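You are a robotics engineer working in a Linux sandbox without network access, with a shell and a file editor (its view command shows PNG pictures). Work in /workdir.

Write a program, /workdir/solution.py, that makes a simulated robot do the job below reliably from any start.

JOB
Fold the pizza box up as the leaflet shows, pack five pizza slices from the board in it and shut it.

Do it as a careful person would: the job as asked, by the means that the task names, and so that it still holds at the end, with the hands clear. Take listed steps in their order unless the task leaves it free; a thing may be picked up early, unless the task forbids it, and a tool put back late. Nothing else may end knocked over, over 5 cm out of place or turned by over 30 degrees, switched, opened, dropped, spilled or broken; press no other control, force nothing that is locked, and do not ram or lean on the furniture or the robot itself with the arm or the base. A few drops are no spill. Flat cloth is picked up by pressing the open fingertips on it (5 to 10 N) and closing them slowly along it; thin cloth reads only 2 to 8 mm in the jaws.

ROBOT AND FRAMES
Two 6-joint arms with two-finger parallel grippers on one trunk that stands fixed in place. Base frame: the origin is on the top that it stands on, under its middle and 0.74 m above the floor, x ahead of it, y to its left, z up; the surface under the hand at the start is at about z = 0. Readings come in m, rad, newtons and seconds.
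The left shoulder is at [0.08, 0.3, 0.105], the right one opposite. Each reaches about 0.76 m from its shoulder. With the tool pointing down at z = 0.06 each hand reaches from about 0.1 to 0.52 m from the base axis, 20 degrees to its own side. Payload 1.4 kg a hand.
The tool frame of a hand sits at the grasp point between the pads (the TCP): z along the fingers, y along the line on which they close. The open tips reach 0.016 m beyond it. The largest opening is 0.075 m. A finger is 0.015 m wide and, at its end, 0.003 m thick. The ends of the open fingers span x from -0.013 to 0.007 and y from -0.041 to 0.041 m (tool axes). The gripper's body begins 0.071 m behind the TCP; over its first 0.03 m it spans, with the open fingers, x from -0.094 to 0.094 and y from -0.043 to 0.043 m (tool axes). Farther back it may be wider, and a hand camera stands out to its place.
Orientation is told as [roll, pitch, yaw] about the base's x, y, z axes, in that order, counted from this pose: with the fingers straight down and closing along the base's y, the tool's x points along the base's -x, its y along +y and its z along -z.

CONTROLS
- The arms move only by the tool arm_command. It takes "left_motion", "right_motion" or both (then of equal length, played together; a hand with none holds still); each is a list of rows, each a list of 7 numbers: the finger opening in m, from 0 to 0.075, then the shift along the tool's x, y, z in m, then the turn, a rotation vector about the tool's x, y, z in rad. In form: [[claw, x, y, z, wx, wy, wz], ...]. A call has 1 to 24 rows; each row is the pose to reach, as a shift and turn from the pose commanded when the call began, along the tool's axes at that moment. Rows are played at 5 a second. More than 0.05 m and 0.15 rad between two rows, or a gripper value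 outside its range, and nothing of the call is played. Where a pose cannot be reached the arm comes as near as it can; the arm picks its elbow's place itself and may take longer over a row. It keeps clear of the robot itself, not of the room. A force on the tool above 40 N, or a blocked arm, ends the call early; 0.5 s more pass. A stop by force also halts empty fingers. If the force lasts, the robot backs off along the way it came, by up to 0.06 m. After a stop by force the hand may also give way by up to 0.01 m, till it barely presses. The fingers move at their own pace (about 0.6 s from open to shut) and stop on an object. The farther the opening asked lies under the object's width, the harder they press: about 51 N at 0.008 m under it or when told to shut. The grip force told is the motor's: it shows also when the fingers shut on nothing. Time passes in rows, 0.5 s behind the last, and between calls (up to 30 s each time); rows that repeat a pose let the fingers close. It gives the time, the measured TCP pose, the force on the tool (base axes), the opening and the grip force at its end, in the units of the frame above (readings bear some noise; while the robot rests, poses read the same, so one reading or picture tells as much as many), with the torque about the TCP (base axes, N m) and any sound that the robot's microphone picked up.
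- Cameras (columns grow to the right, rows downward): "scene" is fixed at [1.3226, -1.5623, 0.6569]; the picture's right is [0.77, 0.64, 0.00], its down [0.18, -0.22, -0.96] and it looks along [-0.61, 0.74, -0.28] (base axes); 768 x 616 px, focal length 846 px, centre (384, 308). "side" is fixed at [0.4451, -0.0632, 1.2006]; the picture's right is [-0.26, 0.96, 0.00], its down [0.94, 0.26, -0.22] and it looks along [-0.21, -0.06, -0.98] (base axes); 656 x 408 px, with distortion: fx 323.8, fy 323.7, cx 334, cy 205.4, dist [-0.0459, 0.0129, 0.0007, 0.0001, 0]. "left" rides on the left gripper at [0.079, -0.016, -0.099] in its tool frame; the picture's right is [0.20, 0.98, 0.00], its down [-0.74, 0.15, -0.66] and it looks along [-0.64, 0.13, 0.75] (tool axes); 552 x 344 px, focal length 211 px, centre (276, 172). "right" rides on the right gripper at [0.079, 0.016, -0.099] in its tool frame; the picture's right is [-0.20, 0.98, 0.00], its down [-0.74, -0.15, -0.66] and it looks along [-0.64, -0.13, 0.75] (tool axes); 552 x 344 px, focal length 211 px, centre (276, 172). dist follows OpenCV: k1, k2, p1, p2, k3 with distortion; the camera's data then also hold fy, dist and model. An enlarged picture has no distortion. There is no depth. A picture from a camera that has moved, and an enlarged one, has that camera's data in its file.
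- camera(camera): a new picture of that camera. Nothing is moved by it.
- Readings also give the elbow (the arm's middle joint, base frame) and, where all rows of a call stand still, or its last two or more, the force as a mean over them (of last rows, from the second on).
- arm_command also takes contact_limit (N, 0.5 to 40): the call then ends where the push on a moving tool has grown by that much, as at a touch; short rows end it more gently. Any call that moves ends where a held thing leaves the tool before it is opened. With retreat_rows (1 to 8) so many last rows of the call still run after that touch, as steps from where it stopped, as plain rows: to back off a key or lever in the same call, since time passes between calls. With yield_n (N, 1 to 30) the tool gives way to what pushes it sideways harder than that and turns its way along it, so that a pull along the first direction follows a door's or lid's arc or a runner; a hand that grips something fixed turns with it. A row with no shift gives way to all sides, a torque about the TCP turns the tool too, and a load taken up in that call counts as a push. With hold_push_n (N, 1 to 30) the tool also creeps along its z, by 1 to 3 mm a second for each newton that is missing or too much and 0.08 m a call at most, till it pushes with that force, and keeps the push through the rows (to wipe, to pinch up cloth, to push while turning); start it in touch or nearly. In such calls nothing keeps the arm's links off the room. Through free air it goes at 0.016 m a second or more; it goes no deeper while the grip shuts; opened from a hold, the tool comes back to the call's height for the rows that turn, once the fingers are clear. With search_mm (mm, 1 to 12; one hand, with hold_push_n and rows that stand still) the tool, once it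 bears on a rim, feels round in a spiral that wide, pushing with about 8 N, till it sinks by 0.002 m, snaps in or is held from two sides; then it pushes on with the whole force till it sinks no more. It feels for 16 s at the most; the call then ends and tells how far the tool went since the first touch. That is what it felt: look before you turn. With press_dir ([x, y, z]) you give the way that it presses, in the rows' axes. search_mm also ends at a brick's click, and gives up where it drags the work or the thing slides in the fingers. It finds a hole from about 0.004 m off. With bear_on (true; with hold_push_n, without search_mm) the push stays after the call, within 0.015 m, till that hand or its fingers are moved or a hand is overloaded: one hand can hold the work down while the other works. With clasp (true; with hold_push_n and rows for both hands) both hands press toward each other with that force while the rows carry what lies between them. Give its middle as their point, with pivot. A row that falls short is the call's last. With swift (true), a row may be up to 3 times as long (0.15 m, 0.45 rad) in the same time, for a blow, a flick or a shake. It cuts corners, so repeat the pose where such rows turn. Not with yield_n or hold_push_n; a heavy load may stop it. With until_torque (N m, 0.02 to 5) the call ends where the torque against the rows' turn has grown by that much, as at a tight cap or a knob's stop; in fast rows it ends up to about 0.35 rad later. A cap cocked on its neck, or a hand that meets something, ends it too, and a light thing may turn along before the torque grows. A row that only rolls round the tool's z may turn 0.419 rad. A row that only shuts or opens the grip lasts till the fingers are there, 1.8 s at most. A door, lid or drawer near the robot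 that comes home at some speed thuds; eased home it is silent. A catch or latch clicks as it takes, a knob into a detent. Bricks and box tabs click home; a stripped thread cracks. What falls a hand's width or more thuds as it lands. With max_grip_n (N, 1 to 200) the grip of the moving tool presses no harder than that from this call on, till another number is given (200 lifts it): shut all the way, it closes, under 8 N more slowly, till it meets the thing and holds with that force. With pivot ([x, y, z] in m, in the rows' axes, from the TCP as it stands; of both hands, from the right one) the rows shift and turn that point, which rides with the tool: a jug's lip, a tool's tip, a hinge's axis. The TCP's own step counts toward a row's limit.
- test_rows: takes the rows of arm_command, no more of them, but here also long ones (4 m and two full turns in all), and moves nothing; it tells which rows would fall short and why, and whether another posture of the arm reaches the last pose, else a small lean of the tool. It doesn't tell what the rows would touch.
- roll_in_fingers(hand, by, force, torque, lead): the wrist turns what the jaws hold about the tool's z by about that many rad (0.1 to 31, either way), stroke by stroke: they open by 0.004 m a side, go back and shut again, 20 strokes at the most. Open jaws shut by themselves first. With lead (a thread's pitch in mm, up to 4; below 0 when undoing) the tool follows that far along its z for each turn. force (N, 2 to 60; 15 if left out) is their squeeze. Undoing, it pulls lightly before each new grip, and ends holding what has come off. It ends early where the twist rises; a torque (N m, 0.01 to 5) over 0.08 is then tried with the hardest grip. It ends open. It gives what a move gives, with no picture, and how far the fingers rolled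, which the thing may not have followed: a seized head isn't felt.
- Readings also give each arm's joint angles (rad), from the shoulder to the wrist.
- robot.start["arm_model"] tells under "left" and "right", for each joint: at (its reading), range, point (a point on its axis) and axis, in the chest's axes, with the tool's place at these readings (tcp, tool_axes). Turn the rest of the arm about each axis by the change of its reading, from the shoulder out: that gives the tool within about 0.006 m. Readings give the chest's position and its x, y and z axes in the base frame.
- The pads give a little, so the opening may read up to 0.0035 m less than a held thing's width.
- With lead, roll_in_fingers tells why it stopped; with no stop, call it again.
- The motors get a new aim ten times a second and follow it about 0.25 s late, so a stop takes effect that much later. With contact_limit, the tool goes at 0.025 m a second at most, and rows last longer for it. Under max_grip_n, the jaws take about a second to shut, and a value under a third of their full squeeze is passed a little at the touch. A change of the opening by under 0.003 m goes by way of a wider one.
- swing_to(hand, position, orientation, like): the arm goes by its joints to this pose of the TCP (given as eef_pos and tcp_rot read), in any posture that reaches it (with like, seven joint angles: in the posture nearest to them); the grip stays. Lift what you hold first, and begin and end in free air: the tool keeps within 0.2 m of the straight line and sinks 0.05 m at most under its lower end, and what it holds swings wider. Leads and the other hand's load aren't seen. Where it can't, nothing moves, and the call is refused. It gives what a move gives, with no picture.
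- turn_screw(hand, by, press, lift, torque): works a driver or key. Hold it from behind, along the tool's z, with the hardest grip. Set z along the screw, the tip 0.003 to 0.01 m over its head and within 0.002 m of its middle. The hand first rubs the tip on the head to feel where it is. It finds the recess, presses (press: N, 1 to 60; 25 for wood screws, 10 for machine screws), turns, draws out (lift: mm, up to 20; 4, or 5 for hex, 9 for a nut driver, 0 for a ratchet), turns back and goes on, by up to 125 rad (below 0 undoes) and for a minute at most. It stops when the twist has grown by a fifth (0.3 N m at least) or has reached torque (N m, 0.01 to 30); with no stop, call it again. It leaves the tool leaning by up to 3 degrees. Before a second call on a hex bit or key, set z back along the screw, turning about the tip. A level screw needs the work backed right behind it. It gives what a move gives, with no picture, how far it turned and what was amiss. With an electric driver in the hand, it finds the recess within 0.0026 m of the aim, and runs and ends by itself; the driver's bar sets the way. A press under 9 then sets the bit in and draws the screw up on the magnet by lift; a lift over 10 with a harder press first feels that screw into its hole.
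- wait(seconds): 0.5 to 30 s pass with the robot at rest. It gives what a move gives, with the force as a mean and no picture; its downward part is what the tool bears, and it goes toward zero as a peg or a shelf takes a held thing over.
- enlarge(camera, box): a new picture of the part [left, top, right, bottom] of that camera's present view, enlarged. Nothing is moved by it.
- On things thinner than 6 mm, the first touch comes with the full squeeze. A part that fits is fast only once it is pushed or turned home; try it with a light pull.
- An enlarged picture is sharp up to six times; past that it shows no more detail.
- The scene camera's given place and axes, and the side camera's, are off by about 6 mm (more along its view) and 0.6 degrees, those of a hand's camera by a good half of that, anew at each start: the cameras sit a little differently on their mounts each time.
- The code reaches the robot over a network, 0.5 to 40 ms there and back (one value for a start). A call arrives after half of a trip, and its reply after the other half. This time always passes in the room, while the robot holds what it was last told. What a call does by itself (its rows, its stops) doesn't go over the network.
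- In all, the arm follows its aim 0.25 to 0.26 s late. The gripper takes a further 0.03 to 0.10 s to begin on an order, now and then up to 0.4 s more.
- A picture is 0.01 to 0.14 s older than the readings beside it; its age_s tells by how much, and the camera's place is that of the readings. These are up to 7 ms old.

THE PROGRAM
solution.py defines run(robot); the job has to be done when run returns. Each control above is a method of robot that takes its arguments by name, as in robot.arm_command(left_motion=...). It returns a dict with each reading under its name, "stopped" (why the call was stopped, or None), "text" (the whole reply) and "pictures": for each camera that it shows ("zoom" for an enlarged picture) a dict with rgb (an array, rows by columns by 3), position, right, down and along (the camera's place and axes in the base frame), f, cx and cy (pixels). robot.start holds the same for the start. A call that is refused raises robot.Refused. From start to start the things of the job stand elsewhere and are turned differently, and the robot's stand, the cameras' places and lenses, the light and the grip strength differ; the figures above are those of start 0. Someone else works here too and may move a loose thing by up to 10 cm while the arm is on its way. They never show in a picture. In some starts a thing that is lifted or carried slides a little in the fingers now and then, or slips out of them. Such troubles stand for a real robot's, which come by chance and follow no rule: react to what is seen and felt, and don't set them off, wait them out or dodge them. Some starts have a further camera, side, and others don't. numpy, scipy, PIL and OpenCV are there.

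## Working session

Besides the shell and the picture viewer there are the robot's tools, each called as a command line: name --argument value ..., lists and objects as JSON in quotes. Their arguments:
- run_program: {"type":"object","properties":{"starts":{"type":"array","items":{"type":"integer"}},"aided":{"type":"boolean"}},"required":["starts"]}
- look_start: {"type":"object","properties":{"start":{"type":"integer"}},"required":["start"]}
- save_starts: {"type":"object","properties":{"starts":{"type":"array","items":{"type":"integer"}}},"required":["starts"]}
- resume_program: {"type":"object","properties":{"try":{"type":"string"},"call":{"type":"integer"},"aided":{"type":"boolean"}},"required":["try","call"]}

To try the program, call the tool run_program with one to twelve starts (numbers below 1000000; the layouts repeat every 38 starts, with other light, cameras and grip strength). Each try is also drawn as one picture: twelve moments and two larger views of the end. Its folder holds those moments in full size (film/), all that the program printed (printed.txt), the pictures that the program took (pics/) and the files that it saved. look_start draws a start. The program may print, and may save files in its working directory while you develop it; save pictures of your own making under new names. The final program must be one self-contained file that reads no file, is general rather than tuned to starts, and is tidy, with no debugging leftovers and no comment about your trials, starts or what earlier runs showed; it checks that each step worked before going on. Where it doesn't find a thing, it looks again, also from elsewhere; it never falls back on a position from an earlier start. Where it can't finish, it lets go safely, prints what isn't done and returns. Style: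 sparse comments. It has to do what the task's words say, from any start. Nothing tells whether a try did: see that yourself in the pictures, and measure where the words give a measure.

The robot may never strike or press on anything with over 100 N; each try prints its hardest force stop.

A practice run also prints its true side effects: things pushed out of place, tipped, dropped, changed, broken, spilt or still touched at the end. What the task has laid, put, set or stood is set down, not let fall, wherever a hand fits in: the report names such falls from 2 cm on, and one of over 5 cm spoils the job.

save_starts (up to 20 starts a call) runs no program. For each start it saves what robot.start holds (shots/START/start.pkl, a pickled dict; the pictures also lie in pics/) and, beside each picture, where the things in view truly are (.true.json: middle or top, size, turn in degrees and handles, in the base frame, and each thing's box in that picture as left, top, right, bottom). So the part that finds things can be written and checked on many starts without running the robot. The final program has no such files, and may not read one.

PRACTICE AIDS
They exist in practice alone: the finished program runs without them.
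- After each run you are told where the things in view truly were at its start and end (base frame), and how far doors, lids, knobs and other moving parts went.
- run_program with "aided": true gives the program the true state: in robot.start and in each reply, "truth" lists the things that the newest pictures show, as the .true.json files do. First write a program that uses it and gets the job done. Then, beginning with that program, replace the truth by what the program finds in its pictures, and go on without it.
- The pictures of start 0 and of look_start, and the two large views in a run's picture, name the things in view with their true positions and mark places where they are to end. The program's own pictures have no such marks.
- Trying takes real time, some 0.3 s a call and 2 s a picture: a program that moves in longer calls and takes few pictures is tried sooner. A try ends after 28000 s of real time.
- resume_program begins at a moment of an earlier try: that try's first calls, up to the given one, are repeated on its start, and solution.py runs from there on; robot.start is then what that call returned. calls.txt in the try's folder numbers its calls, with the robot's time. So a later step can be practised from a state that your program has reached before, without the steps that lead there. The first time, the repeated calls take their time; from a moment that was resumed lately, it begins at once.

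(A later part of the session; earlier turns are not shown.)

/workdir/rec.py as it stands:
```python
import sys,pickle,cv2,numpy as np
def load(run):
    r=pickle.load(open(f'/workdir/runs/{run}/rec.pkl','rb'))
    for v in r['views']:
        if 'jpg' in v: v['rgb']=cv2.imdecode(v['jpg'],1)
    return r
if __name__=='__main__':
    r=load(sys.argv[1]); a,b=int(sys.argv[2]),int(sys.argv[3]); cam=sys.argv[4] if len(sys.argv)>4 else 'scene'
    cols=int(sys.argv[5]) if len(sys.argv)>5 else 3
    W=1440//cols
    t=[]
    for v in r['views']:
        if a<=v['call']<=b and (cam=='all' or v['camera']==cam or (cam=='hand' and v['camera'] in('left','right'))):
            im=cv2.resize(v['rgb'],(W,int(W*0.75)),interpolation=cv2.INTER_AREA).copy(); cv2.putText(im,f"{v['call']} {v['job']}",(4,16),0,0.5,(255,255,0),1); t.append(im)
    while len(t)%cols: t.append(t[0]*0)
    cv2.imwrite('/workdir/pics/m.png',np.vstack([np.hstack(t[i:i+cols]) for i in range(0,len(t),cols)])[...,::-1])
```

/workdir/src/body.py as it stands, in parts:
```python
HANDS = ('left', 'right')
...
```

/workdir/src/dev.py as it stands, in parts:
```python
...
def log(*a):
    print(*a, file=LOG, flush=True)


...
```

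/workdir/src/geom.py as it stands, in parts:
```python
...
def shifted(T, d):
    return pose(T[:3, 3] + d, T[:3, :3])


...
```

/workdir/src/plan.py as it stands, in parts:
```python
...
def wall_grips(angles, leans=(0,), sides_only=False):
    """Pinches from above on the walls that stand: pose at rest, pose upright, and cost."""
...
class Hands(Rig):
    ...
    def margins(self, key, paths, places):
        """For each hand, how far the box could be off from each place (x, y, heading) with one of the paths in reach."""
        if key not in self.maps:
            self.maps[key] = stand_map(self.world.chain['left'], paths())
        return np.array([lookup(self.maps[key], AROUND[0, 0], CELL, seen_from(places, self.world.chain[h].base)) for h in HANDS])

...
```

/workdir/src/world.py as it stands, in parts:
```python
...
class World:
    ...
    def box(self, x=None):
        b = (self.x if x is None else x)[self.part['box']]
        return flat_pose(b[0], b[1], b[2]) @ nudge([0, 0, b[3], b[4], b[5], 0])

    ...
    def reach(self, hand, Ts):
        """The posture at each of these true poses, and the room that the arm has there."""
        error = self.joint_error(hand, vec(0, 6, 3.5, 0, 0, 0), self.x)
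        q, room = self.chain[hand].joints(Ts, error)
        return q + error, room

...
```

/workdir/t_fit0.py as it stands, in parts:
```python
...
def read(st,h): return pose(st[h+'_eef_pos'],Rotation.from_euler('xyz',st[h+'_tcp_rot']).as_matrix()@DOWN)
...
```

```bash
cd /workdir && awk '/^# \(.shut/{f++} f>=1' runs/048_start56/log.txt | head -32 | cut -c1-170; echo ======; tail -32 runs/048_start51/log.txt | cut -c1-170; cat src/site.py; cat src/card.py | sed -n 1,112p
```

```text
# ('shut', 'lid') right cost 0.7 call 584 t=1336 cpu 420
  hold l tip=86,-49,32 w=0 e=-0,0,-1 F=-1,1,1 g=41 
   check 1 moved -2,2,0 err -3,-3,0
  r tip=-251,23,53 w=75 e=-1,-2,1 F=0,-0,2 g=0 
  r tip=9,34,156 w=75 e=-1,-2,2 F=2,-4,6 g=0 box=242,67,2 -229 t0 flap=69 lid=24
   stopped: stopped in row 7 (right hand): the force on the tool passed its limit at 50 N (the readings are from after the
   TEXT stops so far: 1, the hardest at 50 N
   TEXT stopped in row 7 (right hand): the force on the tool passed its limit at 50 N (the readings are from after the stop); the commanded pose is now the measured one
SNAG stopped in row 7 (right hand): the force on the tool passed its limit at 50 N (the readings are from after the stop); the commanded pose is now the measured one
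   sees_shut False [0, 93] lid 48 true [39, 32, 69] err 3,0,7
   study risc back:37/1.00 flap:64/1.00
   look 244,60,129 err -2,-3,0 -> back=37 flap=64 lid=14 rim=84 
# ('shut', 'lid') right cost 0.9 call 601 t=1370 cpu 437
  hold l tip=87,-22,32 w=0 e=-1,0,-1 F=-1,1,2 g=41 box=246,63,2 -231 t0 back=39 lid=32
   check 1 moved -0,-2,-0 err -2,-5,0
  r tip=-189,59,137 w=75 e=0,0,0 F=3,0,1 g=0 lid=11
  r tip=15,63,168 w=75 e=-0,1,1 F=-1,-2,1 g=0 box=243,65,2 -232 t0 lid=27
  r tip=58,61,102 w=75 e=-0,2,1 F=0,-1,3 g=0 lid=68
  r tip=55,59,100 w=75 e=-1,1,0 F=1,-1,2 g=0 box=247,59,2 -235 t0 flap=80 lid=75
  r tip=59,60,93 w=75 e=-1,1,1 F=0,-0,1 g=0 box=247,58,2 -235 t0 flap=74 lid=78
  r tip=59,60,92 w=75 e=-1,1,1 F=1,-1,1 g=0 box=249,55,2 -235 t0 flap=71 lid=81
  r tip=61,62,85 w=75 e=-1,1,1 F=0,-1,4 g=0 flap=67
  r tip=61,62,85 w=75 e=-1,1,1 F=1,-1,4 g=0 
  r tip=64,62,63 w=74 e=-1,1,0 F=-1,-4,23 g=0 flap=10 lid=88
  r tip=66,58,73 w=75 e=-0,0,0 F=-1,-2,-0 g=0 flap=30 lid=86
  r tip=57,53,101 w=75 e=1,-0,-1 F=-0,0,-1 g=0 lid=76
   sees_shut False [171, 57] lid 78 true [39, 76, 31] err -2,-4,0
  r tip=61,56,101 w=75 e=0,-0,-0 F=-0,-0,1 g=0 
  r tip=61,57,101 w=75 e=0,-0,-0 F=-1,-0,0 g=0 
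  r tip=59,60,100 w=75 e=-0,0,-0 F=1,-0,-0 g=0 box=253,46,2 -238 t0 flap=50
  r tip=61,62,93 w=75 e=-1,1,0 F=0,-1,2 g=0 flap=45 lid=80
  r tip=61,62,93 w=75 e=-1,1,0 F=0,0,1 g=0 box=253,45,2 -238 t0 flap=48 lid=82
======
  r tip=-40,-108,0 w=75 e=0,0,0 F=-3,-1,12 g=0 
  r tip=-42,-103,4 w=21 e=-6,1,1 F=2,-3,21 g=4 box=469,-250,2 -8 t0 ear-=-2 heel-=-2 side-=135
  r tip=-35,-118,56 w=75 e=0,-1,-1 F=0,0,-1 g=0 box=469,-235,2 -5 t0 side-=79
   study riscsi side-:78/1.00
   look 473,-233,-6 err 4,2,-1 -> side-=78 
# ('flatten', 'side-') right cost 0.0 call 88 t=150 cpu 33
   check 1 moved 0,1,0 err 4,2,-0
  r tip=-39,-108,1 w=75 e=0,0,0 F=3,-3,15 g=0 
  r tip=-41,-103,5 w=21 e=-6,1,0 F=1,-3,20 g=5 box=468,-236,2 -5 t0 ear-=-11 heel-=-11 side-=140
  r tip=-34,-116,56 w=75 e=0,-1,-1 F=1,-0,-2 g=0 box=470,-221,2 -4 t0 ear-=0 heel-=1 side-=81
   study riscsi side-:81/1.00
   look 474,-218,-4 err 4,3,-0 ->  
# ('drag', 'box') for ('pry', 'side+') call 98 t=164 cpu 34
SNAG no place for the box
# ('drag', 'box') for ('pry', 'side+') call 98 t=164 cpu 69
SNAG no place for the box
# ('drag', 'box') for ('pry', 'side+') call 98 t=164 cpu 91
SNAG no place for the box
# ('drag', 'box') for ('pry', 'side+') call 98 t=164 cpu 113
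SNAG no place for the box
# ('drag', 'box') for ('pry', 'side+') call 98 t=164 cpu 134
SNAG no place for the box
# ('drag', 'box') for ('pry', 'side+') call 98 t=164 cpu 154
SNAG no place for the box
# ('drag', 'box') for ('pry', 'side+') call 98 t=164 cpu 175
SNAG no place for the box
# ('drag', 'box') for ('pry', 'side+') call 98 t=164 cpu 194
SNAG no place for the box
# ('drag', 'box') for ('pry', 'side+') call 98 t=164 cpu 216
SNAG no place for the box
STUCK the step "pry side+" did not succeed
real 731 sim 164 cpu 238


BOARD = vec(0.1175, 0.15, 0.012)
FEET = [(flat_pose(0.06, y, 0), vec(0.042, 0.102, 0.05)) for y in (0.3, -0.3)] + [(np.eye(4), vec(0.055, 0.055, 0.07))]
SLICE = vec(0.021, 0.0525, 0.02)


def outside(frame, half, xy):
    """The distance of points from a rectangle on the table; below zero inside it."""
    d = np.abs((xy[..., :2] - frame[:2, 3]) @ frame[:2, :2]) - half[:2]
    return np.linalg.norm(np.maximum(d, 0), axis=-1) + np.minimum(d.max(-1), 0)


class Site:
    """The table and what stands on it besides the box."""

    def __init__(self, table, half, board, slices):
        self.table, self.half, self.board, self.slices = table, half, board, slices

    def slabs(self):
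        return [(self.board, BOARD * (-1, -1, 0), BOARD)] + [(T, SLICE * (-1, -1, 0), SLICE) for T in self.slices] + [
            (foot, half * (-1, -1, 0), half) for foot, half in FEET[:2]]

    def support(self, xy):
        return -outside(self.table, self.half, xy)

    def room(self, xy, height):
        """The room to spare around points of the card that are at this height: to the board, the stand and the feet."""
        free = np.ones((len(xy), 3))
        free[:, 1] = xy[:, 0] - 0.09 + np.maximum(0, 0.42 - np.abs(xy[:, 1]))
        if height < 0.016:
            free[:, 0] = outside(self.board, BOARD, xy) - 0.015
        elif height < 0.04 and self.slices:
            free[:, 0] = np.min([outside(T, SLICE, xy) for T in self.slices], 0) - 0.012
        if height > 0.0045:
            free[:, 2] = np.min([outside(foot, half, xy) for foot, half in FEET], 0) - 0.02
        return free


# The blank in its own frame, in mm: x runs from the lid to the front wall, y across, z up.
THICK = 0.003


def _mirror(half):
    return half + [(x, -y) for x, y in reversed(half)]


def _panels():
    rows = [
        ('base', None, (0, 0), Z, _mirror([(-79, 126.5), (79, 126.5)])),
        ('front', 'base', (79, 0), -Y, _mirror([(79, 127.9), (128.1, 127.9)])),
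        ('rim', 'front', (128.1, 0), -Y, _mirror([(128.1, 123.7), (134.8, 123.7)])),
        ('inner', 'rim', (134.8, 0), -Y, _mirror([(134.8, 123.7), (181.8, 120.5), (181.8, 87.3), (184.9, 85.3),
                                                  (184.9, 54.7), (181.8, 52.7)])),
        ('back', 'base', (-79, 0), Y, _mirror([(-128.2, 126.7), (-79, 126.7)])),
        ('lid', 'back', (-128.2, 0), Y, _mirror([(-276.2, 122.5), (-128.2, 122.5)])),
        ('flap', 'lid', (-276.2, 0), Y, _mirror([(-317, 105.5), (-276.2, 117.5)])),
    ]
    for s, t in ((1, '+'), (-1, '-')):
        for name, parent, (x, y), axis, outline in [
            ('side', 'base', (0, 126.5), s * X, [(-76.4, 126.5), (-76.4, 175.7), (76.4, 175.7), (76.4, 126.5)]),
            ('ear', 'side' + t, (75.8, 0), -Y, [(75.8, 130.6), (75.8, 173.9), (115.4, 173.9), (135.5, 163.9), (135.5, 130.6)]),
            ('heel', 'side' + t, (-75.8, 0), Y, [(-132.2, 130.6), (-132.2, 163.9), (-112.4, 173.9), (-75.8, 173.9), (-75.8, 130.6)]),
            ('wing', 'lid', (0, 122.2), s * X, [(-269.5, 122.2), (-253.5, 163.3), (-180, 163.3), (-162.3, 154.6), (-145.8, 141.7),
                                                (-136, 130.5), (-134.3, 122.2)]),
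        ]:
            rows.append((name + t, parent, (x, s * y), axis, [(a, s * b) for a, b in outline][::s]))
    return {name: dict(parent=parent, point=vec(x / 1000, y / 1000, THICK / 2), axis=axis, outline=np.array(outline) / 1000)
            for name, parent, (x, y), axis, outline in rows}


PANELS = _panels()
NAMES = list(PANELS)
FOLDS = NAMES[1:]
SLOTS = [np.array([(70, 51.8 * s), (74.8, 51.8 * s), (74.8, 88.6 * s), (70, 88.6 * s)])[::s] / 1000 for s in (1, -1)]


def _swing(panel):
    S = np.zeros((4, 4))
    S[:3, :3] = np.cross(np.eye(3), panel['axis'])
    S[:3, 3] = -S[:3, :3] @ panel['point']
    return S


SWINGS = {name: _swing(PANELS[name]) for name in FOLDS}


def panel_frames(folds):
    """Where each panel's flat coordinates lie in the box frame, for these fold angles (rad; single or in stacks)."""
    out = {'base': np.eye(4)}
    for name, S in SWINGS.items():
        a = np.asarray(folds.get(name, 0.0))[..., None, None]
        out[name] = out[PANELS[name]['parent']] @ (np.eye(4) + np.sin(a) * S + (1 - np.cos(a)) * (S @ S))
    return out


LOCKED = {'front': 89.5, 'rim': 83, 'inner': 96, 'side+': 89.5, 'side-': 89.5, 'ear+': 90, 'ear-': 90}


def locked(folds):
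    return folds['front'] > rad(80) and folds['rim'] + folds['inner'] > rad(165)


def enclosed(folds):
    return ['ear+', 'ear-'] * int(locked(folds))


def branch(*names):
    """These panels and all that hang on them."""
    out = list(names)
    for name in FOLDS:
        if PANELS[name]['parent'] in out and name not in out:
            out.append(name)
    return out


def inside(outline, xy):
    a, b = outline, np.roll(outline, -1, 0)
    x, y = xy[:, :1], xy[:, 1:2]
    rise = np.where(b[:, 1] == a[:, 1], 1e-12, b[:, 1] - a[:, 1])
    cross = ((a[:, 1] > y) != (b[:, 1] > y)) & (x < a[:, 0] + (y - a[:, 1]) * (b[:, 0] - a[:, 0]) / rise)
    return cross.sum(1) % 2 == 1


def _edge_marks(step=0.005):
    """Points along all cuts and creases: panel, place, outward normal, and the fold that a crease belongs to."""
    marks = []
    for i, (name, p) in enumerate(PANELS.items()):
        others = [n for n in FOLDS if n == name or PANELS[n]['parent'] == name]
        for outline in [p['outline']] + (SLOTS if name == 'base' else []):
            for a, b in zip(outline, np.roll(outline, -1, 0)):
                length = np.linalg.norm(b - a)
                normal = vec(a[1] - b[1], b[0] - a[0]) / length
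                n = round(length / step)
                for k in range(n):
                    m = a + (b - a) * (k + 0.5) / n
                    fold = -1
                    for o in others:
                        q = PANELS[o]
                        near = abs(np.cross(q['axis'], vec(*m, 0) - q['point'])[2]) < 0.001
                        partner = PANELS[q['parent'] if o == name else o]['outline']
                        if near and inside(partner, (m + 0.0015 * normal)[None])[0]:
                            fold = FOLDS.index(o)
                    marks.append((i, *m, *normal, fold))
    marks = np.array(marks)
    return marks[:, 0].astype(int), marks[:, 1:3], marks[:, 3:5], marks[:, 5].astype(int)


MARK_PANEL, MARK_XY, MARK_NORMAL, MARK_FOLD = _edge_marks()
```

```bash
cd /workdir && cat > t_ang.py <<'E'
import re,glob,sys
for f in sorted(sum([glob.glob(f'runs/{r}_start*/log.txt') for r in sys.argv[1:]],[])):
    T={};E={};st=''
    L=open(f).read().split('\n')
    for i,l in enumerate(L):
        if l.startswith("# ('shut"): st=' OVERLOAD' if any('stopped' in x for x in L[i:i+7]) else ''; sw=[x for x in L[i:i+7] if ' tip=' in x and 'hold' not in x][1:3]; break
        for n,v in re.findall(r' ([a-z]+[+-]?)=(-?\d+)(?= |$)',l):
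            (E if l.strip().startswith('look') else T)[n]=v
    else: continue
    print(f[5:16],' '.join(f"{n}={T.get(n)}/{E.get(n)}" for n in ('wing+','wing-','heel+','heel-','back','flap')),st,[re.search(r'F=\S+',x)[0] for x in sw])
E
python3 t_ang.py 047 048; cat state.py; cat t_s8.py
```

```text
047_start0/ wing+=92/94 wing-=95/89 heel+=87/87 heel-=89/89 back=21/19 flap=93/93  ['F=2,-1,3', 'F=-1,-0,4']
047_start10 wing+=93/92 wing-=93/91 heel+=87/87 heel-=87/88 back=18/17 flap=86/86  ['F=-2,5,-1', 'F=0,0,3']
047_start12 wing+=94/91 wing-=92/89 heel+=88/89 heel-=87/87 back=21/19 flap=88/87  ['F=3,-2,3', 'F=-1,-0,2']
047_start14 wing+=94/91 wing-=92/92 heel+=89/90 heel-=88/85 back=20/19 flap=95/94  ['F=1,-2,0', 'F=-0,-2,3']
047_start17 wing+=91/87 wing-=91/88 heel+=87/87 heel-=88/89 back=20/18 flap=90/90  ['F=-0,-1,2', 'F=-1,-0,3']
047_start19 wing+=98/96 wing-=93/97 heel+=94/94 heel-=88/87 back=20/19 flap=95/96  ['F=-0,-2,2', 'F=-1,-0,4']
047_start2/ wing+=94/96 wing-=93/91 heel+=87/87 heel-=90/89 back=20/18 flap=73/74  ['F=-0,-2,2', 'F=-1,-0,3']
047_start3/ wing+=96/97 wing-=92/92 heel+=87/87 heel-=92/93 back=17/16 flap=91/89  ['F=1,-3,1', 'F=-1,-3,2']
047_start44 wing+=92/92 wing-=93/88 heel+=88/87 heel-=90/90 back=19/18 flap=92/93  ['F=0,-1,2', 'F=0,-1,3']
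047_start5/ wing+=94/91 wing-=94/94 heel+=88/88 heel-=91/88 back=20/19 flap=90/90  ['F=2,1,3', 'F=-0,1,3']
048_start39 wing+=95/93 wing-=93/92 heel+=87/88 heel-=89/88 back=20/19 flap=79/77  ['F=2,-3,3', 'F=0,0,2']
048_start42 wing+=90/91 wing-=97/94 heel+=88/89 heel-=88/87 back=15/15 flap=64/61  ['F=1,-2,3', 'F=-1,-0,2']
048_start45 wing+=92/91 wing-=93/91 heel+=88/86 heel-=86/86 back=19/17 flap=74/72  ['F=1,-1,3', 'F=1,-1,1']
048_start46 wing+=89/90 wing-=94/92 heel+=87/87 heel-=87/87 back=20/20 flap=65/68  ['F=-2,-1,4', 'F=-0,-1,3']
048_start47 wing+=90/87 wing-=97/95 heel+=92/92 heel-=87/87 back=15/14 flap=60/61  ['F=0,-2,2', 'F=0,0,3']
048_start48 wing+=89/90 wing-=93/89 heel+=87/87 heel-=91/91 back=16/16 flap=69/71  ['F=-1,4,1', 'F=-0,1,3']
048_start49 wing+=93/91 wing-=95/93 heel+=86/84 heel-=87/87 back=21/20 flap=66/68  ['F=1,-1,2', 'F=-2,-2,1']
048_start53 wing+=86/85 wing-=96/89 heel+=86/87 heel-=87/87 back=18/17 flap=63/62  ['F=-0,-3,2', 'F=-1,-0,2']
048_start54 wing+=91/88 wing-=93/96 heel+=87/87 heel-=88/87 back=17/16 flap=64/63  ['F=3,-1,1', 'F=-2,-1,1']
048_start55 wing+=88/88 wing-=92/84 heel+=87/87 heel-=90/89 back=15/14 flap=62/62  ['F=-0,-2,1', 'F=0,-0,3']
048_start56 wing+=92/88 wing-=92/90 heel+=90/88 heel-=87/85 back=18/18 flap=71/71  OVERLOAD ['F=2,-4,6']
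"""Rebuilds the packer's state at a recorded view."""
import pickle, sys, time
for f in 'geom kin card body world space rig ops site plan jobs sight packer'.split():
    exec(compile(open(f'/workdir/src/{f}.py').read(), f'src/{f}.py', 'exec'))
np.set_printoptions(suppress=True, precision=1, linewidth=200)
class Bot:
    class Refused(Exception): pass
def state(run, call, R=None):
    R = R or pickle.load(open(f'/workdir/runs/{run}/rec.pkl', 'rb'))
    v = [v for v in R['views'] if v['call'] <= call][-1]
    b = Bot(); b.start = R['start']
    p = Packer(b)
    p.world.x, p.world.P = v['x'].copy(), v['P'].copy()
    vars(p.site).update(v['site']); p.packed = v['packed']
    p.now = v['reply']
    for h in HANDS: p.rebase(h, p.width(h))
    p.latched = locked(p.world.folds()); p.R, p.v = R, v
    return p
exec(open('state.py').read())
p=state('047_start8',231)
print(p.v['call'],p.v['job'],{k:round(a) for k,a in p.angles().items()}, p.world.x[:3]*[1e3,1e3,57.3])
print('table',p.site.table[:2,3]*1e3,deg(yaw_of(p.site.table)),p.site.half*1e3,'board',p.site.board[:2,3]*1e3,deg(yaw_of(p.site.board)))
jobs=p.jobs(); job=jobs[0]; print(job.name,job.holds,len(job.ways),len(job.grips))
w=p.world
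print('footing',p.footing(w.x[None,:3],w.folds())*1e3)
x, y, heading = w.x[:3]
grid = np.stack(np.meshgrid(x + 0.02 * np.arange(-int((x - 0.08) / 0.02), (0.6 - x) / 0.02), y + 0.02 * np.arange(-int((y + 0.6) / 0.02), (0.6 - y) / 0.02), heading + np.radians(np.arange(0, 360, 10)), indexing='ij'), -1)
places = grid.reshape(-1, 3)
origin = np.argmin(np.abs(places - w.x[:3]).sum(1))
least = np.minimum(0, p.footing(places[[origin]], w.folds())[0] - 0.003)
free = p.footing(places, w.folds(), least)
nodes = np.nonzero((free >= least).all(1))[0]
places, free, origin = places[nodes], free[nodes], np.searchsorted(nodes, origin)
grips = [g for g in wall_grips(job.angles) if g[2] < 0.03]
print(len(nodes),len(grips))
usable = np.vstack([p.margins(up.round(2).tobytes(), lambda: [np.array([up, shifted(up, 0.045 * Z)])], places) for _, up, _ in grips]) > 0
print('usable here',usable[:,origin].astype(int))
effort, before = csgraph.dijkstra(drag_graph(grid.shape[:3], nodes, free, usable), directed=False, indices=origin, return_predecessors=True)
ok=np.isfinite(effort[:len(places)]); print('reachable',ok.sum())
for holds in (job.holds,('side',LOCK_SPOTS)):
    job.holds=holds
    m=p.job_margin(job,places); print('margin>0',(m>0).sum(),((m>0)&ok).sum())
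    idx=np.nonzero((m>0)&ok)[0]; idx=idx[np.argsort(-m[idx])]
    for i in idx[::max(1,len(idx)//14)]:
        B=flat_pose(*places[i]); p.here=w.box()
        n=[sum(bool(p.sweep(h,job,way,B)) for way in job.ways) for h in HANDS]
        print((places[i]*[1e3,1e3,57.3]).round(),round(m[i]*1e3),n,bool(p.choose([job],B)))
```

View /workdir/runs/048_start51/film.png

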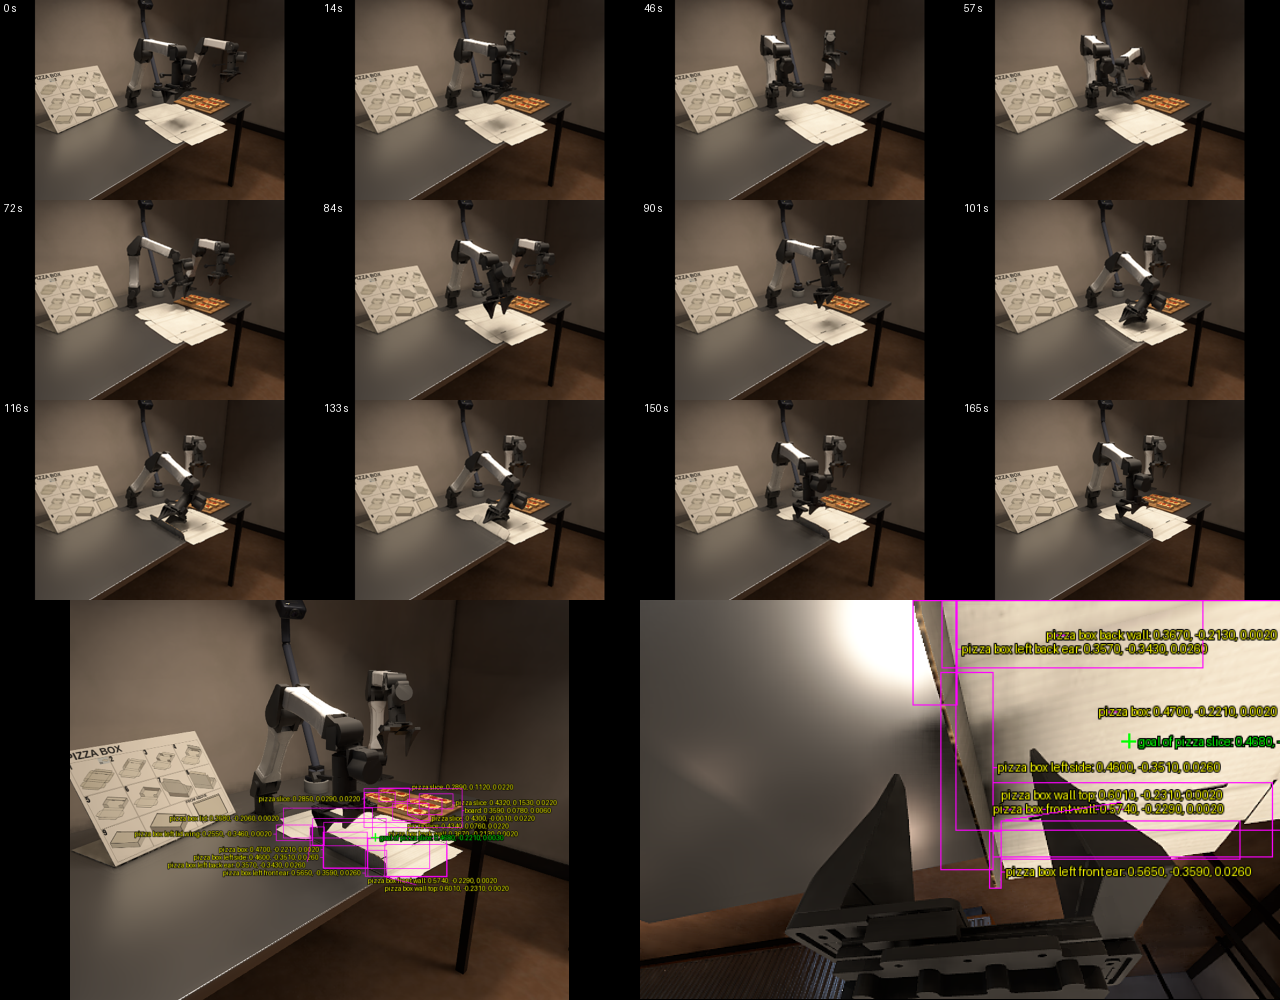

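```bash
cd /workdir && sed -e "s/047_start8',231/048_start51',98/" -e "s/for holds in (job.holds,('side',LOCK_SPOTS))/for holds in (job.holds,)/" t_s8.py > t_s51.py && time python3 t_s51.py; grep -n "pizza\|^#" runs/048_start51/log.txt | head -12 | cut -c1-150
```

```text
98 ('flatten', 'side-') {'front': 0, 'rim': 0, 'inner': 0, 'back': 0, 'lid': 0, 'flap': 0, 'side+': 0, 'ear+': 0, 'heel+': 0, 'wing+': 0, 'side-': 92, 'ear-': 0, 'heel-': 0, 'wing-': 0} [ 473.2 -232.5   -5.4]
table [-200. -320.] 0.0 [796. 676.] board [377.4  54. ] 88.0
('pry', 'side+') () 18 41
footing [[ 42.8 -29.3 165.9 207.7]]
5500 2
usable here [0 0 0 0]
reachable 1
margin>0 1686 0
2:   pizza 5 calls 0 board 365,58 err 4,-1 [12, 12, 12, 12, 12]
3:   pizza 5 calls 4 board 377,54 err 16,-5 [12, 12, 12, 12, 12]
6:# ('pry', 'side-') right cost 0.0 call 44 t=90 cpu 23
15:# ('pry', 'side-') right cost 0.0 call 57 t=104 cpu 27
24:# ('press', 'side-') right cost 1.1 call 68 t=118 cpu 30
33:# ('flatten', 'side-') right cost 0.0 call 78 t=136 cpu 31
40:# ('flatten', 'side-') right cost 0.0 call 88 t=150 cpu 33
47:# ('drag', 'box') for ('pry', 'side+') call 98 t=164 cpu 34
49:# ('drag', 'box') for ('pry', 'side+') call 98 t=164 cpu 69
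51:# ('drag', 'box') for ('pry', 'side+') call 98 t=164 cpu 91
53:# ('drag', 'box') for ('pry', 'side+') call 98 t=164 cpu 113
55:# ('drag', 'box') for ('pry', 'side+') call 98 t=164 cpu 134
real	0m2.149s
user	0m1.917s
sys	0m0.181s
```

```bash
cd /workdir && cat >> t_s51.py <<'E'
print(places[origin],w.x[:3])
for near,up,c in grips:
    for h in HANDS: print(h,(w.box()@up)[:3,3]*1e3,w.reach(h,[w.box()@up,shifted(w.box()@up,0.045*Z)])[1]*100, p.margins(up.round(2).tobytes(), None, places[[origin]]).ravel()*1e3)
print([(g[1][:3,3].round(3).tolist(),round(g[2],3)) for g in wall_grips(job.angles)])
for a in (78,81,85): print(a,[(g[1][:3,3].round(3).tolist(),round(g[2],3)) for g in wall_grips({**job.angles,'side-':a})])
E
python3 t_s51.py | tail -12; grep -n "def find_board" -A48 src/sight.py
```

```text
usable here [0 0 0 0]
reachable 1
margin>0 1686 0
[ 0.5 -0.2 -0.1] [ 0.5 -0.2 -0.1]
left [ 461.4 -358.5   44.5] [-244.5 -258.1] [-7.5 -7.5]
right [ 461.4 -358.5   44.5] [-97.2 -97.2] [-7.5 -7.5]
left [ 461.4 -358.5   44.5] [-304.  -317.6] [-7.5 -7.5]
right [ 461.4 -358.5   44.5] [27.6  9.2] [-7.5 -7.5]
[([0.0, -0.126, 0.044], 0.0), ([0.0, -0.126, 0.044], 0.0), ([-0.04, -0.126, 0.044], 0.04), ([-0.04, -0.126, 0.044], 0.04), ([0.04, -0.126, 0.044], 0.04), ([0.04, -0.126, 0.044], 0.04)]
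78 [([0.0, -0.126, 0.044], 0.0), ([0.0, -0.126, 0.044], 0.0), ([-0.04, -0.126, 0.044], 0.04), ([-0.04, -0.126, 0.044], 0.04), ([0.04, -0.126, 0.044], 0.04), ([0.04, -0.126, 0.044], 0.04)]
81 [([0.0, -0.126, 0.044], 0.0), ([0.0, -0.126, 0.044], 0.0), ([-0.04, -0.126, 0.044], 0.04), ([-0.04, -0.126, 0.044], 0.04), ([0.04, -0.126, 0.044], 0.04), ([0.04, -0.126, 0.044], 0.04)]
85 [([0.0, -0.126, 0.044], 0.0), ([0.0, -0.126, 0.044], 0.0), ([-0.04, -0.126, 0.044], 0.04), ([-0.04, -0.126, 0.044], 0.04), ([0.04, -0.126, 0.044], 0.04), ([0.04, -0.126, 0.044], 0.04)]
88:def find_board(world, views, near):
89-    """The board, whose middle lies near this point."""
90-    s = np.linspace(-0.95, 0.95, 40)
91-    outline = np.array([(k, t)[::d] for d in (1, -1) for k in (1, -1) for t in s])
92-    plan = Plan(pose((*near[:2], 0)), (-0.34, -0.34), (0.34, 0.34), 0.004, BOARD[2] * 0.7)
93-    places = outline_places(world, views, plan, warmth, outline * BOARD[:2], np.trunc(outline), np.radians(np.arange(0, 180, 2)))
94-    return next(T for _, T in places if np.linalg.norm(T[:2, 3] - near[:2]) < 0.16)
95-
96-
97-def _topping():
98-    """Spots on and around a slice's top, their yellowness (cheese, sauce, crust, sausage), and how alike all slices are there."""
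99-    x, y = (a.ravel() for a in np.meshgrid(np.arange(-28, 29, 2), np.arange(-62, 63, 2)))
100-    sausage = np.minimum(np.hypot(x, y + 26), np.hypot(x, y - 8))
101-    value = np.select([(np.abs(x) > 21) | (np.abs(y) > 53), y > 39, y > 33, sausage < 13.5], [0, 0.15, -0.4, -0.6], 0.28)
102-    return (x + 1j * y) / 1000, value - value.mean(), np.select([sausage < 9, sausage < 17], [0.3, 0.05], 1)
103-
104-
105-SPOTS, TOPPING, ALIKE = _topping()
106-
107-
108-def yellowness(colour):
109-    return np.clip(colour @ (-1, 2, -1), -0.7, 0.4)
110-
111-
112-def slice_fit(view, eye, T):
113-    """How like a slice the picture is at this place (up to 1), and how much of the place is in sight."""
114-    uv, depth = view.project(eye, apply(T, np.column_stack([SPOTS.real, SPOTS.imag, 0 * ALIKE + SLICE[2]]))[None])
115-    colour = view.sample(view.log, uv)[0]
116-    seen = ~np.isnan(colour[:, 0]) & (depth[0] > 0.03) & (view.sample(view.hidden, uv, 1)[0] == 0)
117-    if seen.mean() < 0.3:
118-        return 0, 0
119-    cov = np.cov(yellowness(colour[seen]) + 0.3 * colour[seen, 1], TOPPING[seen], aweights=ALIKE[seen])
120-    return cov[0, 1] / np.sqrt((cov[0, 0] + 0.004) * cov[1, 1] + 1e-9), seen.mean()
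121-
122-
123-def find_slices(world, view, near, half, ground):
124-    """The slices that this view shows lying at this height around a point: worth of the sighting, and pose."""
125-    plan = Plan(pose((*near[:2], ground)), (-half, -half), (half, half), 0.004, SLICE[2])
126-    colour, seen = plan.lay(world, view)
127-    red = ndimage.binary_opening(seen & (yellowness(colour) < -0.25) & (colour[..., 0] - colour[..., 1] > 0.4), np.ones((3, 3)))
128-    if not red.any():
129-        return []
130-    plan = Plan(plan.frame, plan.xy[red].min(0) - 0.06, plan.xy[red].max(0) + 0.06, 0.004, SLICE[2])
131-    colour, seen = plan.lay(world, view)
132-    found, eye, headings = [], world.eye(view), np.radians(np.arange(0, 360, 12))
133-    for score, T in itertools.islice(plan.peaks(plan.match(yellowness(colour) * seen, SPOTS, TOPPING, headings), headings, 0.036), 10):
134-        if score < 0.25 * TOPPING @ TOPPING:
135-            break
136-        fits = [optimize.minimize(lambda p: -slice_fit(view, eye, T @ flat_pose(*p))[0], start, method='Nelder-Mead',
```

```bash
cd /workdir && sed -n 566,604p runs/048_start39/calls.txt | cut -c1-200; for f in runs/04[78]_start*/log.txt; do echo $f $(awk '/^# \(.pack0/{f=1} /^# \(.shut/{f=0} f' $f | grep SNAG | cut -c6-40 | tr '\n' ';'); done
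```

```text
566 1105.2 s arm_command
567 1105.2 s camera
568 1110.8 s arm_command
569 1110.8 s camera
570 1113.0 s arm_command
571 1118.3 s arm_command
572 1120.1 s arm_command
573 1120.1 s camera
574 1120.1 s enlarge
575 1120.2 s enlarge
576 1124.9 s arm_command
577 1124.9 s camera
578 1124.9 s enlarge
579 1125.0 s enlarge
580 1127.8 s swing_to
581 1130.8 s arm_command
582 1130.8 s camera
583 1130.9 s enlarge
584 1130.9 s enlarge
585 1140.5 s arm_command
586 1142.6 s arm_command
587 1142.7 s camera
588 1144.6 s arm_command
589 1147.8 s arm_command
590 1148.9 s arm_command
591 1150.0 s arm_command
592 1152.1 s arm_command
593 1153.9 s arm_command
594 1153.9 s camera
595 1153.9 s enlarge
596 1154.0 s enlarge
597 1156.8 s swing_to
598 1159.0 s arm_command
599 1159.0 s camera
600 1159.1 s enlarge
601 1159.1 s enlarge
602 1163.9 s arm_command
603 1163.9 s camera
604 1166.0 s arm_command
runs/047_start0/log.txt
runs/047_start10/log.txt no free path;no free path;no free path;the slice is not where it was;
runs/047_start12/log.txt
runs/047_start14/log.txt stopped in row 18 (left hand): the ;the slice is not where it was;
runs/047_start17/log.txt
runs/047_start19/log.txt
runs/047_start2/log.txt
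runs/047_start3/log.txt
runs/047_start44/log.txt
runs/047_start5/log.txt no slice in the fingers;the slice is not where it was;
runs/047_start8/log.txt
runs/047_start9/log.txt
runs/048_start39/log.txt no slice in the fingers;stopped in row 3 (left hand): the h;
runs/048_start42/log.txt
runs/048_start45/log.txt
runs/048_start46/log.txt
runs/048_start47/log.txt
runs/048_start48/log.txt
runs/048_start49/log.txt
runs/048_start51/log.txt
runs/048_start53/log.txt
runs/048_start54/log.txt
runs/048_start55/log.txt no place for the box;
runs/048_start56/log.txt the slice is not where it was;no place for the box;
```

View /workdir/runs/048_start39/film.png

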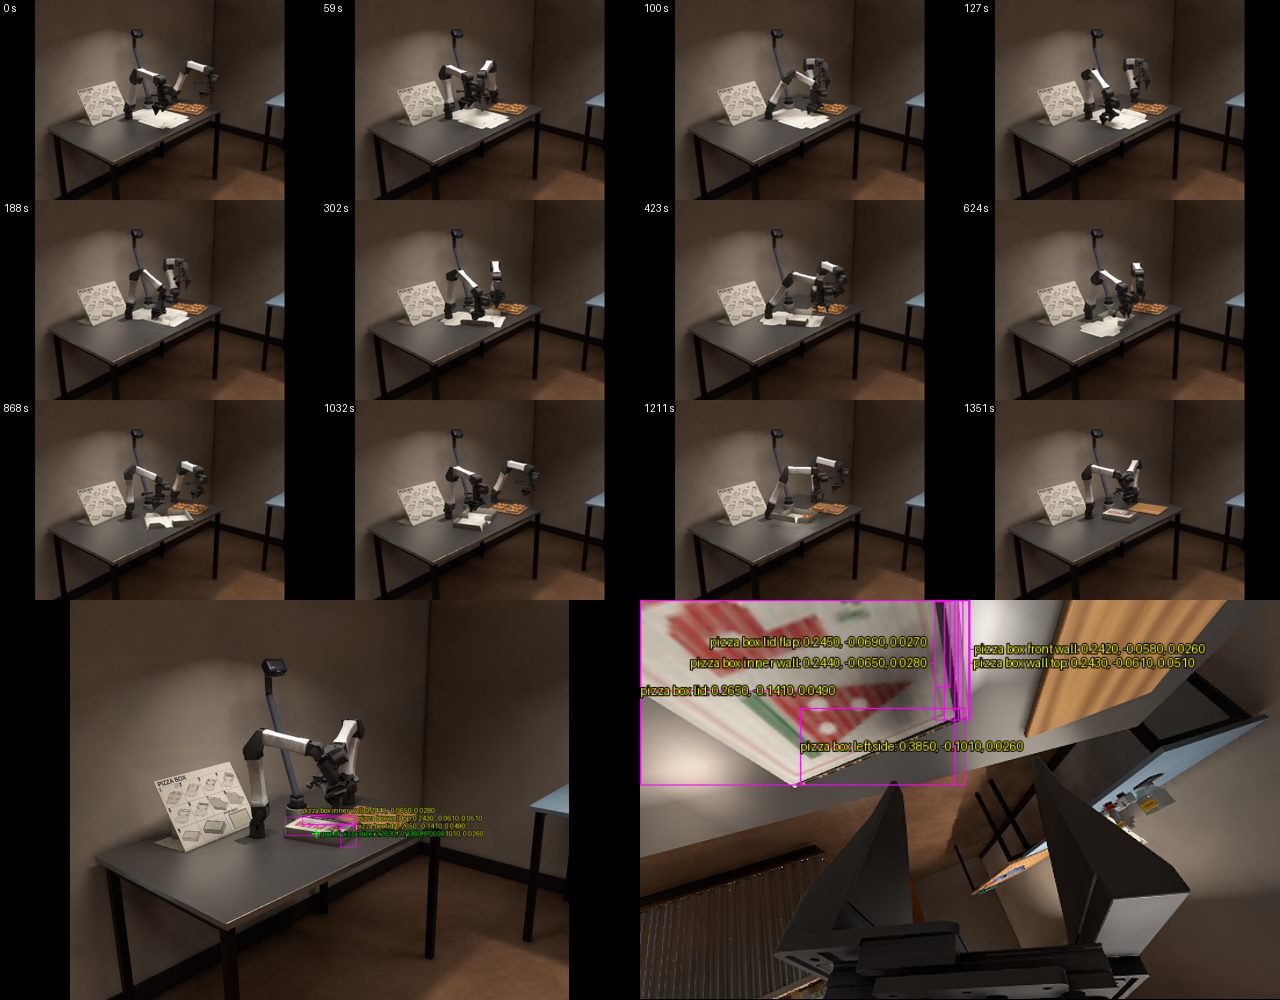

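```bash
cd /workdir && cat > t_sl.py <<'E'
import pickle,sys,numpy as np
d=pickle.load(open(f'runs/{sys.argv[1]}/rec.pkl','rb'))
t0,t1=float(sys.argv[2]),float(sys.argv[3]); h=sys.argv[4]
last=None
for i,r in enumerate(d['record']):
    rep=r['reply']; t=rep.get('truth') or []
    if not t0<=rep['time']<=t1: continue
    sl=[x for x in t if 'slice' in x['name']]
    s=' '.join(f"{','.join(str(int(round(a*1000))) for a in x['centre'])}/{int(x['size'][2]*1000)}" for x in sl)
    print(i,round(rep['time'],1),r['name'][:5],[k[0] for k in r['args'] if 'motion' in k],r['args'].get('max_grip_n',''),'p',np.round(np.array(rep[h+'_eef_pos'])*1000).astype(int),'w',round(rep[h+'_width']*1000,1),'g',rep[h+'_gripper_force'],'F',np.round(rep[h+'_force']).astype(int),s if s!=last else '')
    last=s
print([(v['call'],v['camera'][:2],round(v['reply']['time'])) for v in d['views'] if t0<=v['reply']['time']<=t1])
E
python3 t_sl.py 047_start10 1140 1200 left | cut -c1-220
```

```text
394 1140.2 arm_c ['l'] 200 p [464 241  93] w 66.0 g 0.2 F [0 0 1] 149,-64,13/20 182,-91,13/20 220,-108,13/20 259,-135,13/20 470,242,22/20
395 1141.1 arm_c ['l'] 200 p [464 238  90] w 66.0 g 0.1 F [ 2 -1  2] 
396 1148.6 arm_c ['l'] 200 p [468 283 174] w 74.7 g 0.0 F [-1 -1 -2] 
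397 1149.6 arm_c ['l'] 200 p [470 282 183] w 74.7 g 0.0 F [-3  0 -2] 
398 1156.2 arm_c ['l'] 200 p [464 252 102] w 66.1 g 0.0 F [1 0 1] 
399 1157.8 arm_c ['l'] 200 p [465 237  90] w 66.1 g 0.1 F [-1  2  0] 
400 1159.7 arm_c ['l']  p [468 237  41] w 66.1 g 0.0 F [0 1 2] 
401 1163.0 arm_c ['l'] 6.5 p [470 238  40] w 34.6 g 5.6 F [-1  0  0] 149,-64,13/20 182,-91,13/20 220,-108,13/20 259,-135,13/20 470,238,22/20
402 1164.4 arm_c ['l']  p [472 236  87] w 34.6 g 6.3 F [ 1  0 -2] 149,-64,13/20 182,-91,13/20 220,-108,13/20 259,-135,13/20 473,238,69/20
403 1169.9 arm_c ['l']  p [300 -55 223] w 34.6 g 5.5 F [-2  3 -3] 149,-64,13/20 182,-91,13/20 220,-108,13/20 259,-135,13/20 303,-58,208/20
404 1174.2 arm_c ['l']  p [ 296 -165  100] w 34.6 g 5.4 F [-1  1 -2] 149,-64,13/20 182,-91,13/20 220,-108,13/20 259,-135,13/20 299,-157,80/20
405 1175.6 arm_c ['l']  p [ 294 -169   56] w 34.6 g 5.2 F [ 4 -4  0] 149,-64,13/20 182,-91,13/20 220,-108,13/20 259,-135,13/20 299,-161,36/20
406 1177.7 arm_c ['l']  p [ 289 -166   41] w 34.6 g 5.3 F [ 4 -4 -2] 149,-64,13/20 182,-91,13/20 220,-108,13/20 259,-135,13/20 294,-158,21/20
407 1179.9 arm_c ['l']  p [ 291 -170  105] w 47.4 g 0.1 F [-2  5 -2] 149,-64,13/20 182,-90,13/20 220,-108,13/20 254,-133,13/20 294,-158,13/20
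408 1192.9 arm_c ['l'] 200 p [307 -50 256] w 47.4 g 0.0 F [ 1 -1  1] 
409 1197.0 arm_c ['l'] 200 p [401 178 135] w 47.4 g 0.1 F [ 3 -2  1] 
410 1199.8 arm_c ['r'] 200 p [401 178 135] w 47.4 g 0.0 F [ 2 -1  0] 
[(565, 'le', 1141), (566, 'le', 1141), (567, 'sc', 1141), (570, 'le', 1150), (571, 'sc', 1150), (574, 'le', 1158), (580, 'le', 1174), (584, 'le', 1180)]
```

```bash
cd /workdir && python3 t_sl.py 047_start10 1003 1135 left | cut -c1-200 | sed 's/149,-64,13.20//' ; python3 rec.py 047_start10 550 585 left 3
```

```text
346 1009.1 arm_c ['l'] 200 p [528 108 223] w 65.6 g 0.0 F [-5  0 -3] 150,-65,13/20 184,-92,13/20 227,-112,13/20 668,305,22/20 599,340,22/20
347 1013.4 arm_c ['l'] 200 p [595 337  86] w 65.6 g 0.0 F [7 0 1] 
348 1016.0 arm_c ['l']  p [596 340  36] w 65.6 g 0.0 F [6 1 2] 
349 1018.9 arm_c ['l'] 6.5 p [599 342  39] w 37.4 g 6.1 F [ 6 -1  2] 150,-65,13/20 184,-92,13/20 227,-112,13/20 668,305,22/20 599,341,22/20
350 1020.8 arm_c ['l']  p [600 340  89] w 31.2 g 7.2 F [-6  0 -2] 150,-65,13/20 184,-92,13/20 227,-112,13/20 598,341,61/20 668,305,22/20
351 1022.5 arm_c ['r'] 200 p [600 340  89] w 31.2 g 7.1 F [-5  1 -1] 
352 1025.0 arm_c ['l']  p [590 341  45] w 31.3 g 7.9 F [-4  0  7] 150,-65,13/20 184,-92,13/20 227,-112,13/20 588,341,22/20 668,305,22/20
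353 1027.0 arm_c ['l']  p [601 341  74] w 65.6 g 0.0 F [-6  0 -1] 
354 1029.7 arm_c ['l'] 200 p [584 329 127] w 74.6 g 0.2 F [-3  0  0] 
355 1032.2 swing []  p [588 327 127] w 74.6 g 0.1 F [2 1 0] 
356 1034.5 arm_c ['l'] 200 p [471 281 181] w 74.6 g 0.0 F [3 1 3] 
357 1038.0 arm_c ['l'] 200 p [563 333  89] w 65.7 g 0.2 F [-5  0 -2] 
358 1040.3 arm_c ['l']  p [583 341  41] w 65.7 g 0.0 F [0 0 0] 
359 1043.6 arm_c ['l'] 6.5 p [584 342  40] w 33.3 g 4.5 F [ 4 -1  6] 150,-65,13/20 184,-92,13/20 227,-112,13/20 586,344,22/20 668,305,22/20
360 1045.0 arm_c ['l']  p [588 342  92] w 33.2 g 4.1 F [-5 -1  0] 150,-65,13/20 184,-92,13/20 227,-112,13/20 590,344,73/20 668,305,22/20
361 1046.7 arm_c ['r'] 200 p [586 342  91] w 33.2 g 4.1 F [-6 -1 -2] 150,-65,13/20 184,-92,13/20 227,-112,13/20 587,344,72/20 668,305,22/20
362 1049.3 arm_c ['l']  p [579 341  40] w 33.3 g 4.7 F [ 4 -1  5] 150,-65,13/20 184,-92,13/20 227,-112,13/20 581,344,22/20 668,305,22/20
363 1051.2 arm_c ['l']  p [588 342  76] w 66.4 g 0.0 F [-5 -1 -1] 
364 1053.5 arm_c ['l'] 200 p [574 328 130] w 75.0 g 0.0 F [-5  1 -2] 
365 1055.8 swing []  p [578 329 133] w 75.0 g 0.0 F [-2  1  0] 
366 1057.9 arm_c ['l'] 200 p [447 282 181] w 75.0 g 0.0 F [3 1 2] 
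367 1062.8 arm_c ['l'] 200 p [575 339  74] w 66.2 g 0.0 F [-5  0 -1] 
368 1065.2 arm_c ['l']  p [576 343  38] w 66.2 g 0.1 F [3 0 0] 
369 1069.1 arm_c ['l'] 6.5 p [578 344  39] w 30.6 g 7.7 F [-5  0 -1] 150,-65,13/20 184,-92,13/20 227,-112,13/20 580,347,26/20 668,305,22/20
370 1070.2 arm_c ['l']  p [581 345  76] w 30.6 g 7.9 F [-6  1 -2] 150,-65,13/20 184,-92,13/20 227,-112,13/20 583,347,63/20 668,305,22/20
371 1072.8 arm_c ['l']  p [483 272  71] w 30.6 g 7.6 F [ 3 -2  0] 150,-65,13/20 184,-92,13/20 227,-112,13/20 485,278,55/20 668,305,22/20
372 1074.3 arm_c ['l']  p [483 271  42] w 30.6 g 8.1 F [-1  0  1] 150,-65,13/20 184,-92,13/20 227,-112,13/20 486,277,28/20 668,305,22/20
373 1076.4 arm_c ['l']  p [488 270  72] w 65.4 g 0.0 F [ 1  0 -2] 150,-65,13/20 184,-92,13/20 227,-112,13/20 486,277,22/20 668,305,22/20
374 1078.8 arm_c ['l'] 200 p [475 280 181] w 74.7 g 0.1 F [ 0  0 -2] 
375 1082.6 arm_c ['l'] 200 p [480 273  89] w 65.4 g 0.1 F [-4  1 -1] 
376 1084.7 arm_c ['l']  p [480 273  40] w 65.4 g 0.0 F [-1  0  1] 
377 1088.2 arm_c ['l'] 6.5 p [482 274  40] w 31.3 g 6.0 F [-1  0 -1] 150,-65,13/20 184,-92,13/20 227,-112,13/20 485,279,22/20 668,305,22/20
378 1089.6 arm_c ['l']  p [484 273  86] w 31.3 g 6.0 F [ 1  0 -2] 150,-65,13/20 184,-92,13/20 227,-112,13/20 486,279,67/20 668,305,22/20
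379 1095.2 arm_c ['l']  p [372  42 222] w 31.3 g 6.1 F [-1  1 -2] 150,-65,13/20 184,-92,13/20 227,-112,13/20 374,40,204/20 668,305,22/20
380 1098.9 arm_c ['l']  p [ 273 -148  102] w 31.3 g 5.9 F [ 2 -3  0] 150,-65,13/20 184,-92,13/20 227,-112,13/20 274,-146,80/20 668,305,22/20
381 1100.2 arm_c ['l']  p [ 275 -153   60] w 31.3 g 6.0 F [ 2 -3  0] 150,-65,13/20 184,-92,13/20 227,-112,13/20 276,-150,37/20 668,305,22/20
382 1102.8 arm_c ['l']  p [ 257 -139   42] w 31.3 g 6.1 F [ 3 -4  1] 150,-65,13/20 184,-92,13/20 226,-112,13/20 259,-136,19/20 668,305,22/20
383 1104.9 arm_c ['l']  p [ 258 -142  101] w 48.6 g 0.0 F [ 0  2 -1]  182,-91,13/20 220,-108,13/20 259,-135,13/20 668,305,22/20
384 1111.7 arm_c ['l'] 200 p [534  40 240] w 66.3 g 0.1 F [-5  0 -2] 
385 1117.0 arm_c ['l'] 200 p [659 299  74] w 66.3 g 0.1 F [ 2 -1  1] 
386 1117.7 arm_c ['l'] 200 p [658 299  73] w 66.3 g 0.2 F [ 2 -1  1] 
387 1119.7 arm_c ['l']  p [661 301  36] w 66.3 g 0.1 F [ 5 -1  0]  182,-91,13/20 220,-108,13/20 259,-135,13/20 667,305,22/20
388 1123.0 arm_c ['l'] 6.5 p [661 301  40] w 35.5 g 4.3 F [ 2 -1  1]  182,-91,13/20 220,-108,13/20 259,-135,13/20 667,306,22/20
389 1124.1 arm_c ['l']  p [664 301  77] w 35.5 g 4.2 F [-7  1 -2]  182,-91,13/20 220,-108,13/20 259,-135,13/20 669,306,60/20
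390 1127.7 arm_c ['l']  p [467 232  70] w 35.5 g 4.1 F [ 3 -1 -2]  182,-91,13/20 220,-108,13/20 259,-135,13/20 472,241,54/20
391 1129.2 arm_c ['l']  p [464 233  40] w 35.5 g 4.0 F [-1  1  0]  182,-91,13/20 220,-108,13/20 259,-135,13/20 470,242,25/20
392 1131.2 arm_c ['l']  p [469 233  70] w 66.5 g 0.1 F [ 0  0 -1]  182,-91,13/20 220,-108,13/20 259,-135,13/20 470,242,22/20
393 1133.6 arm_c ['l'] 200 p [474 281 183] w 74.9 g 0.0 F [-4  0 -2] 
[(498, 'le', 1013), (506, 'le', 1030), (507, 'sc', 1030), (510, 'le', 1034), (511, 'sc', 1034), (513, 'le', 1038), (521, 'le', 1054), (522, 'sc', 1054), (525, 'le', 1058), (526, 'sc', 1058), (528, 'le
```

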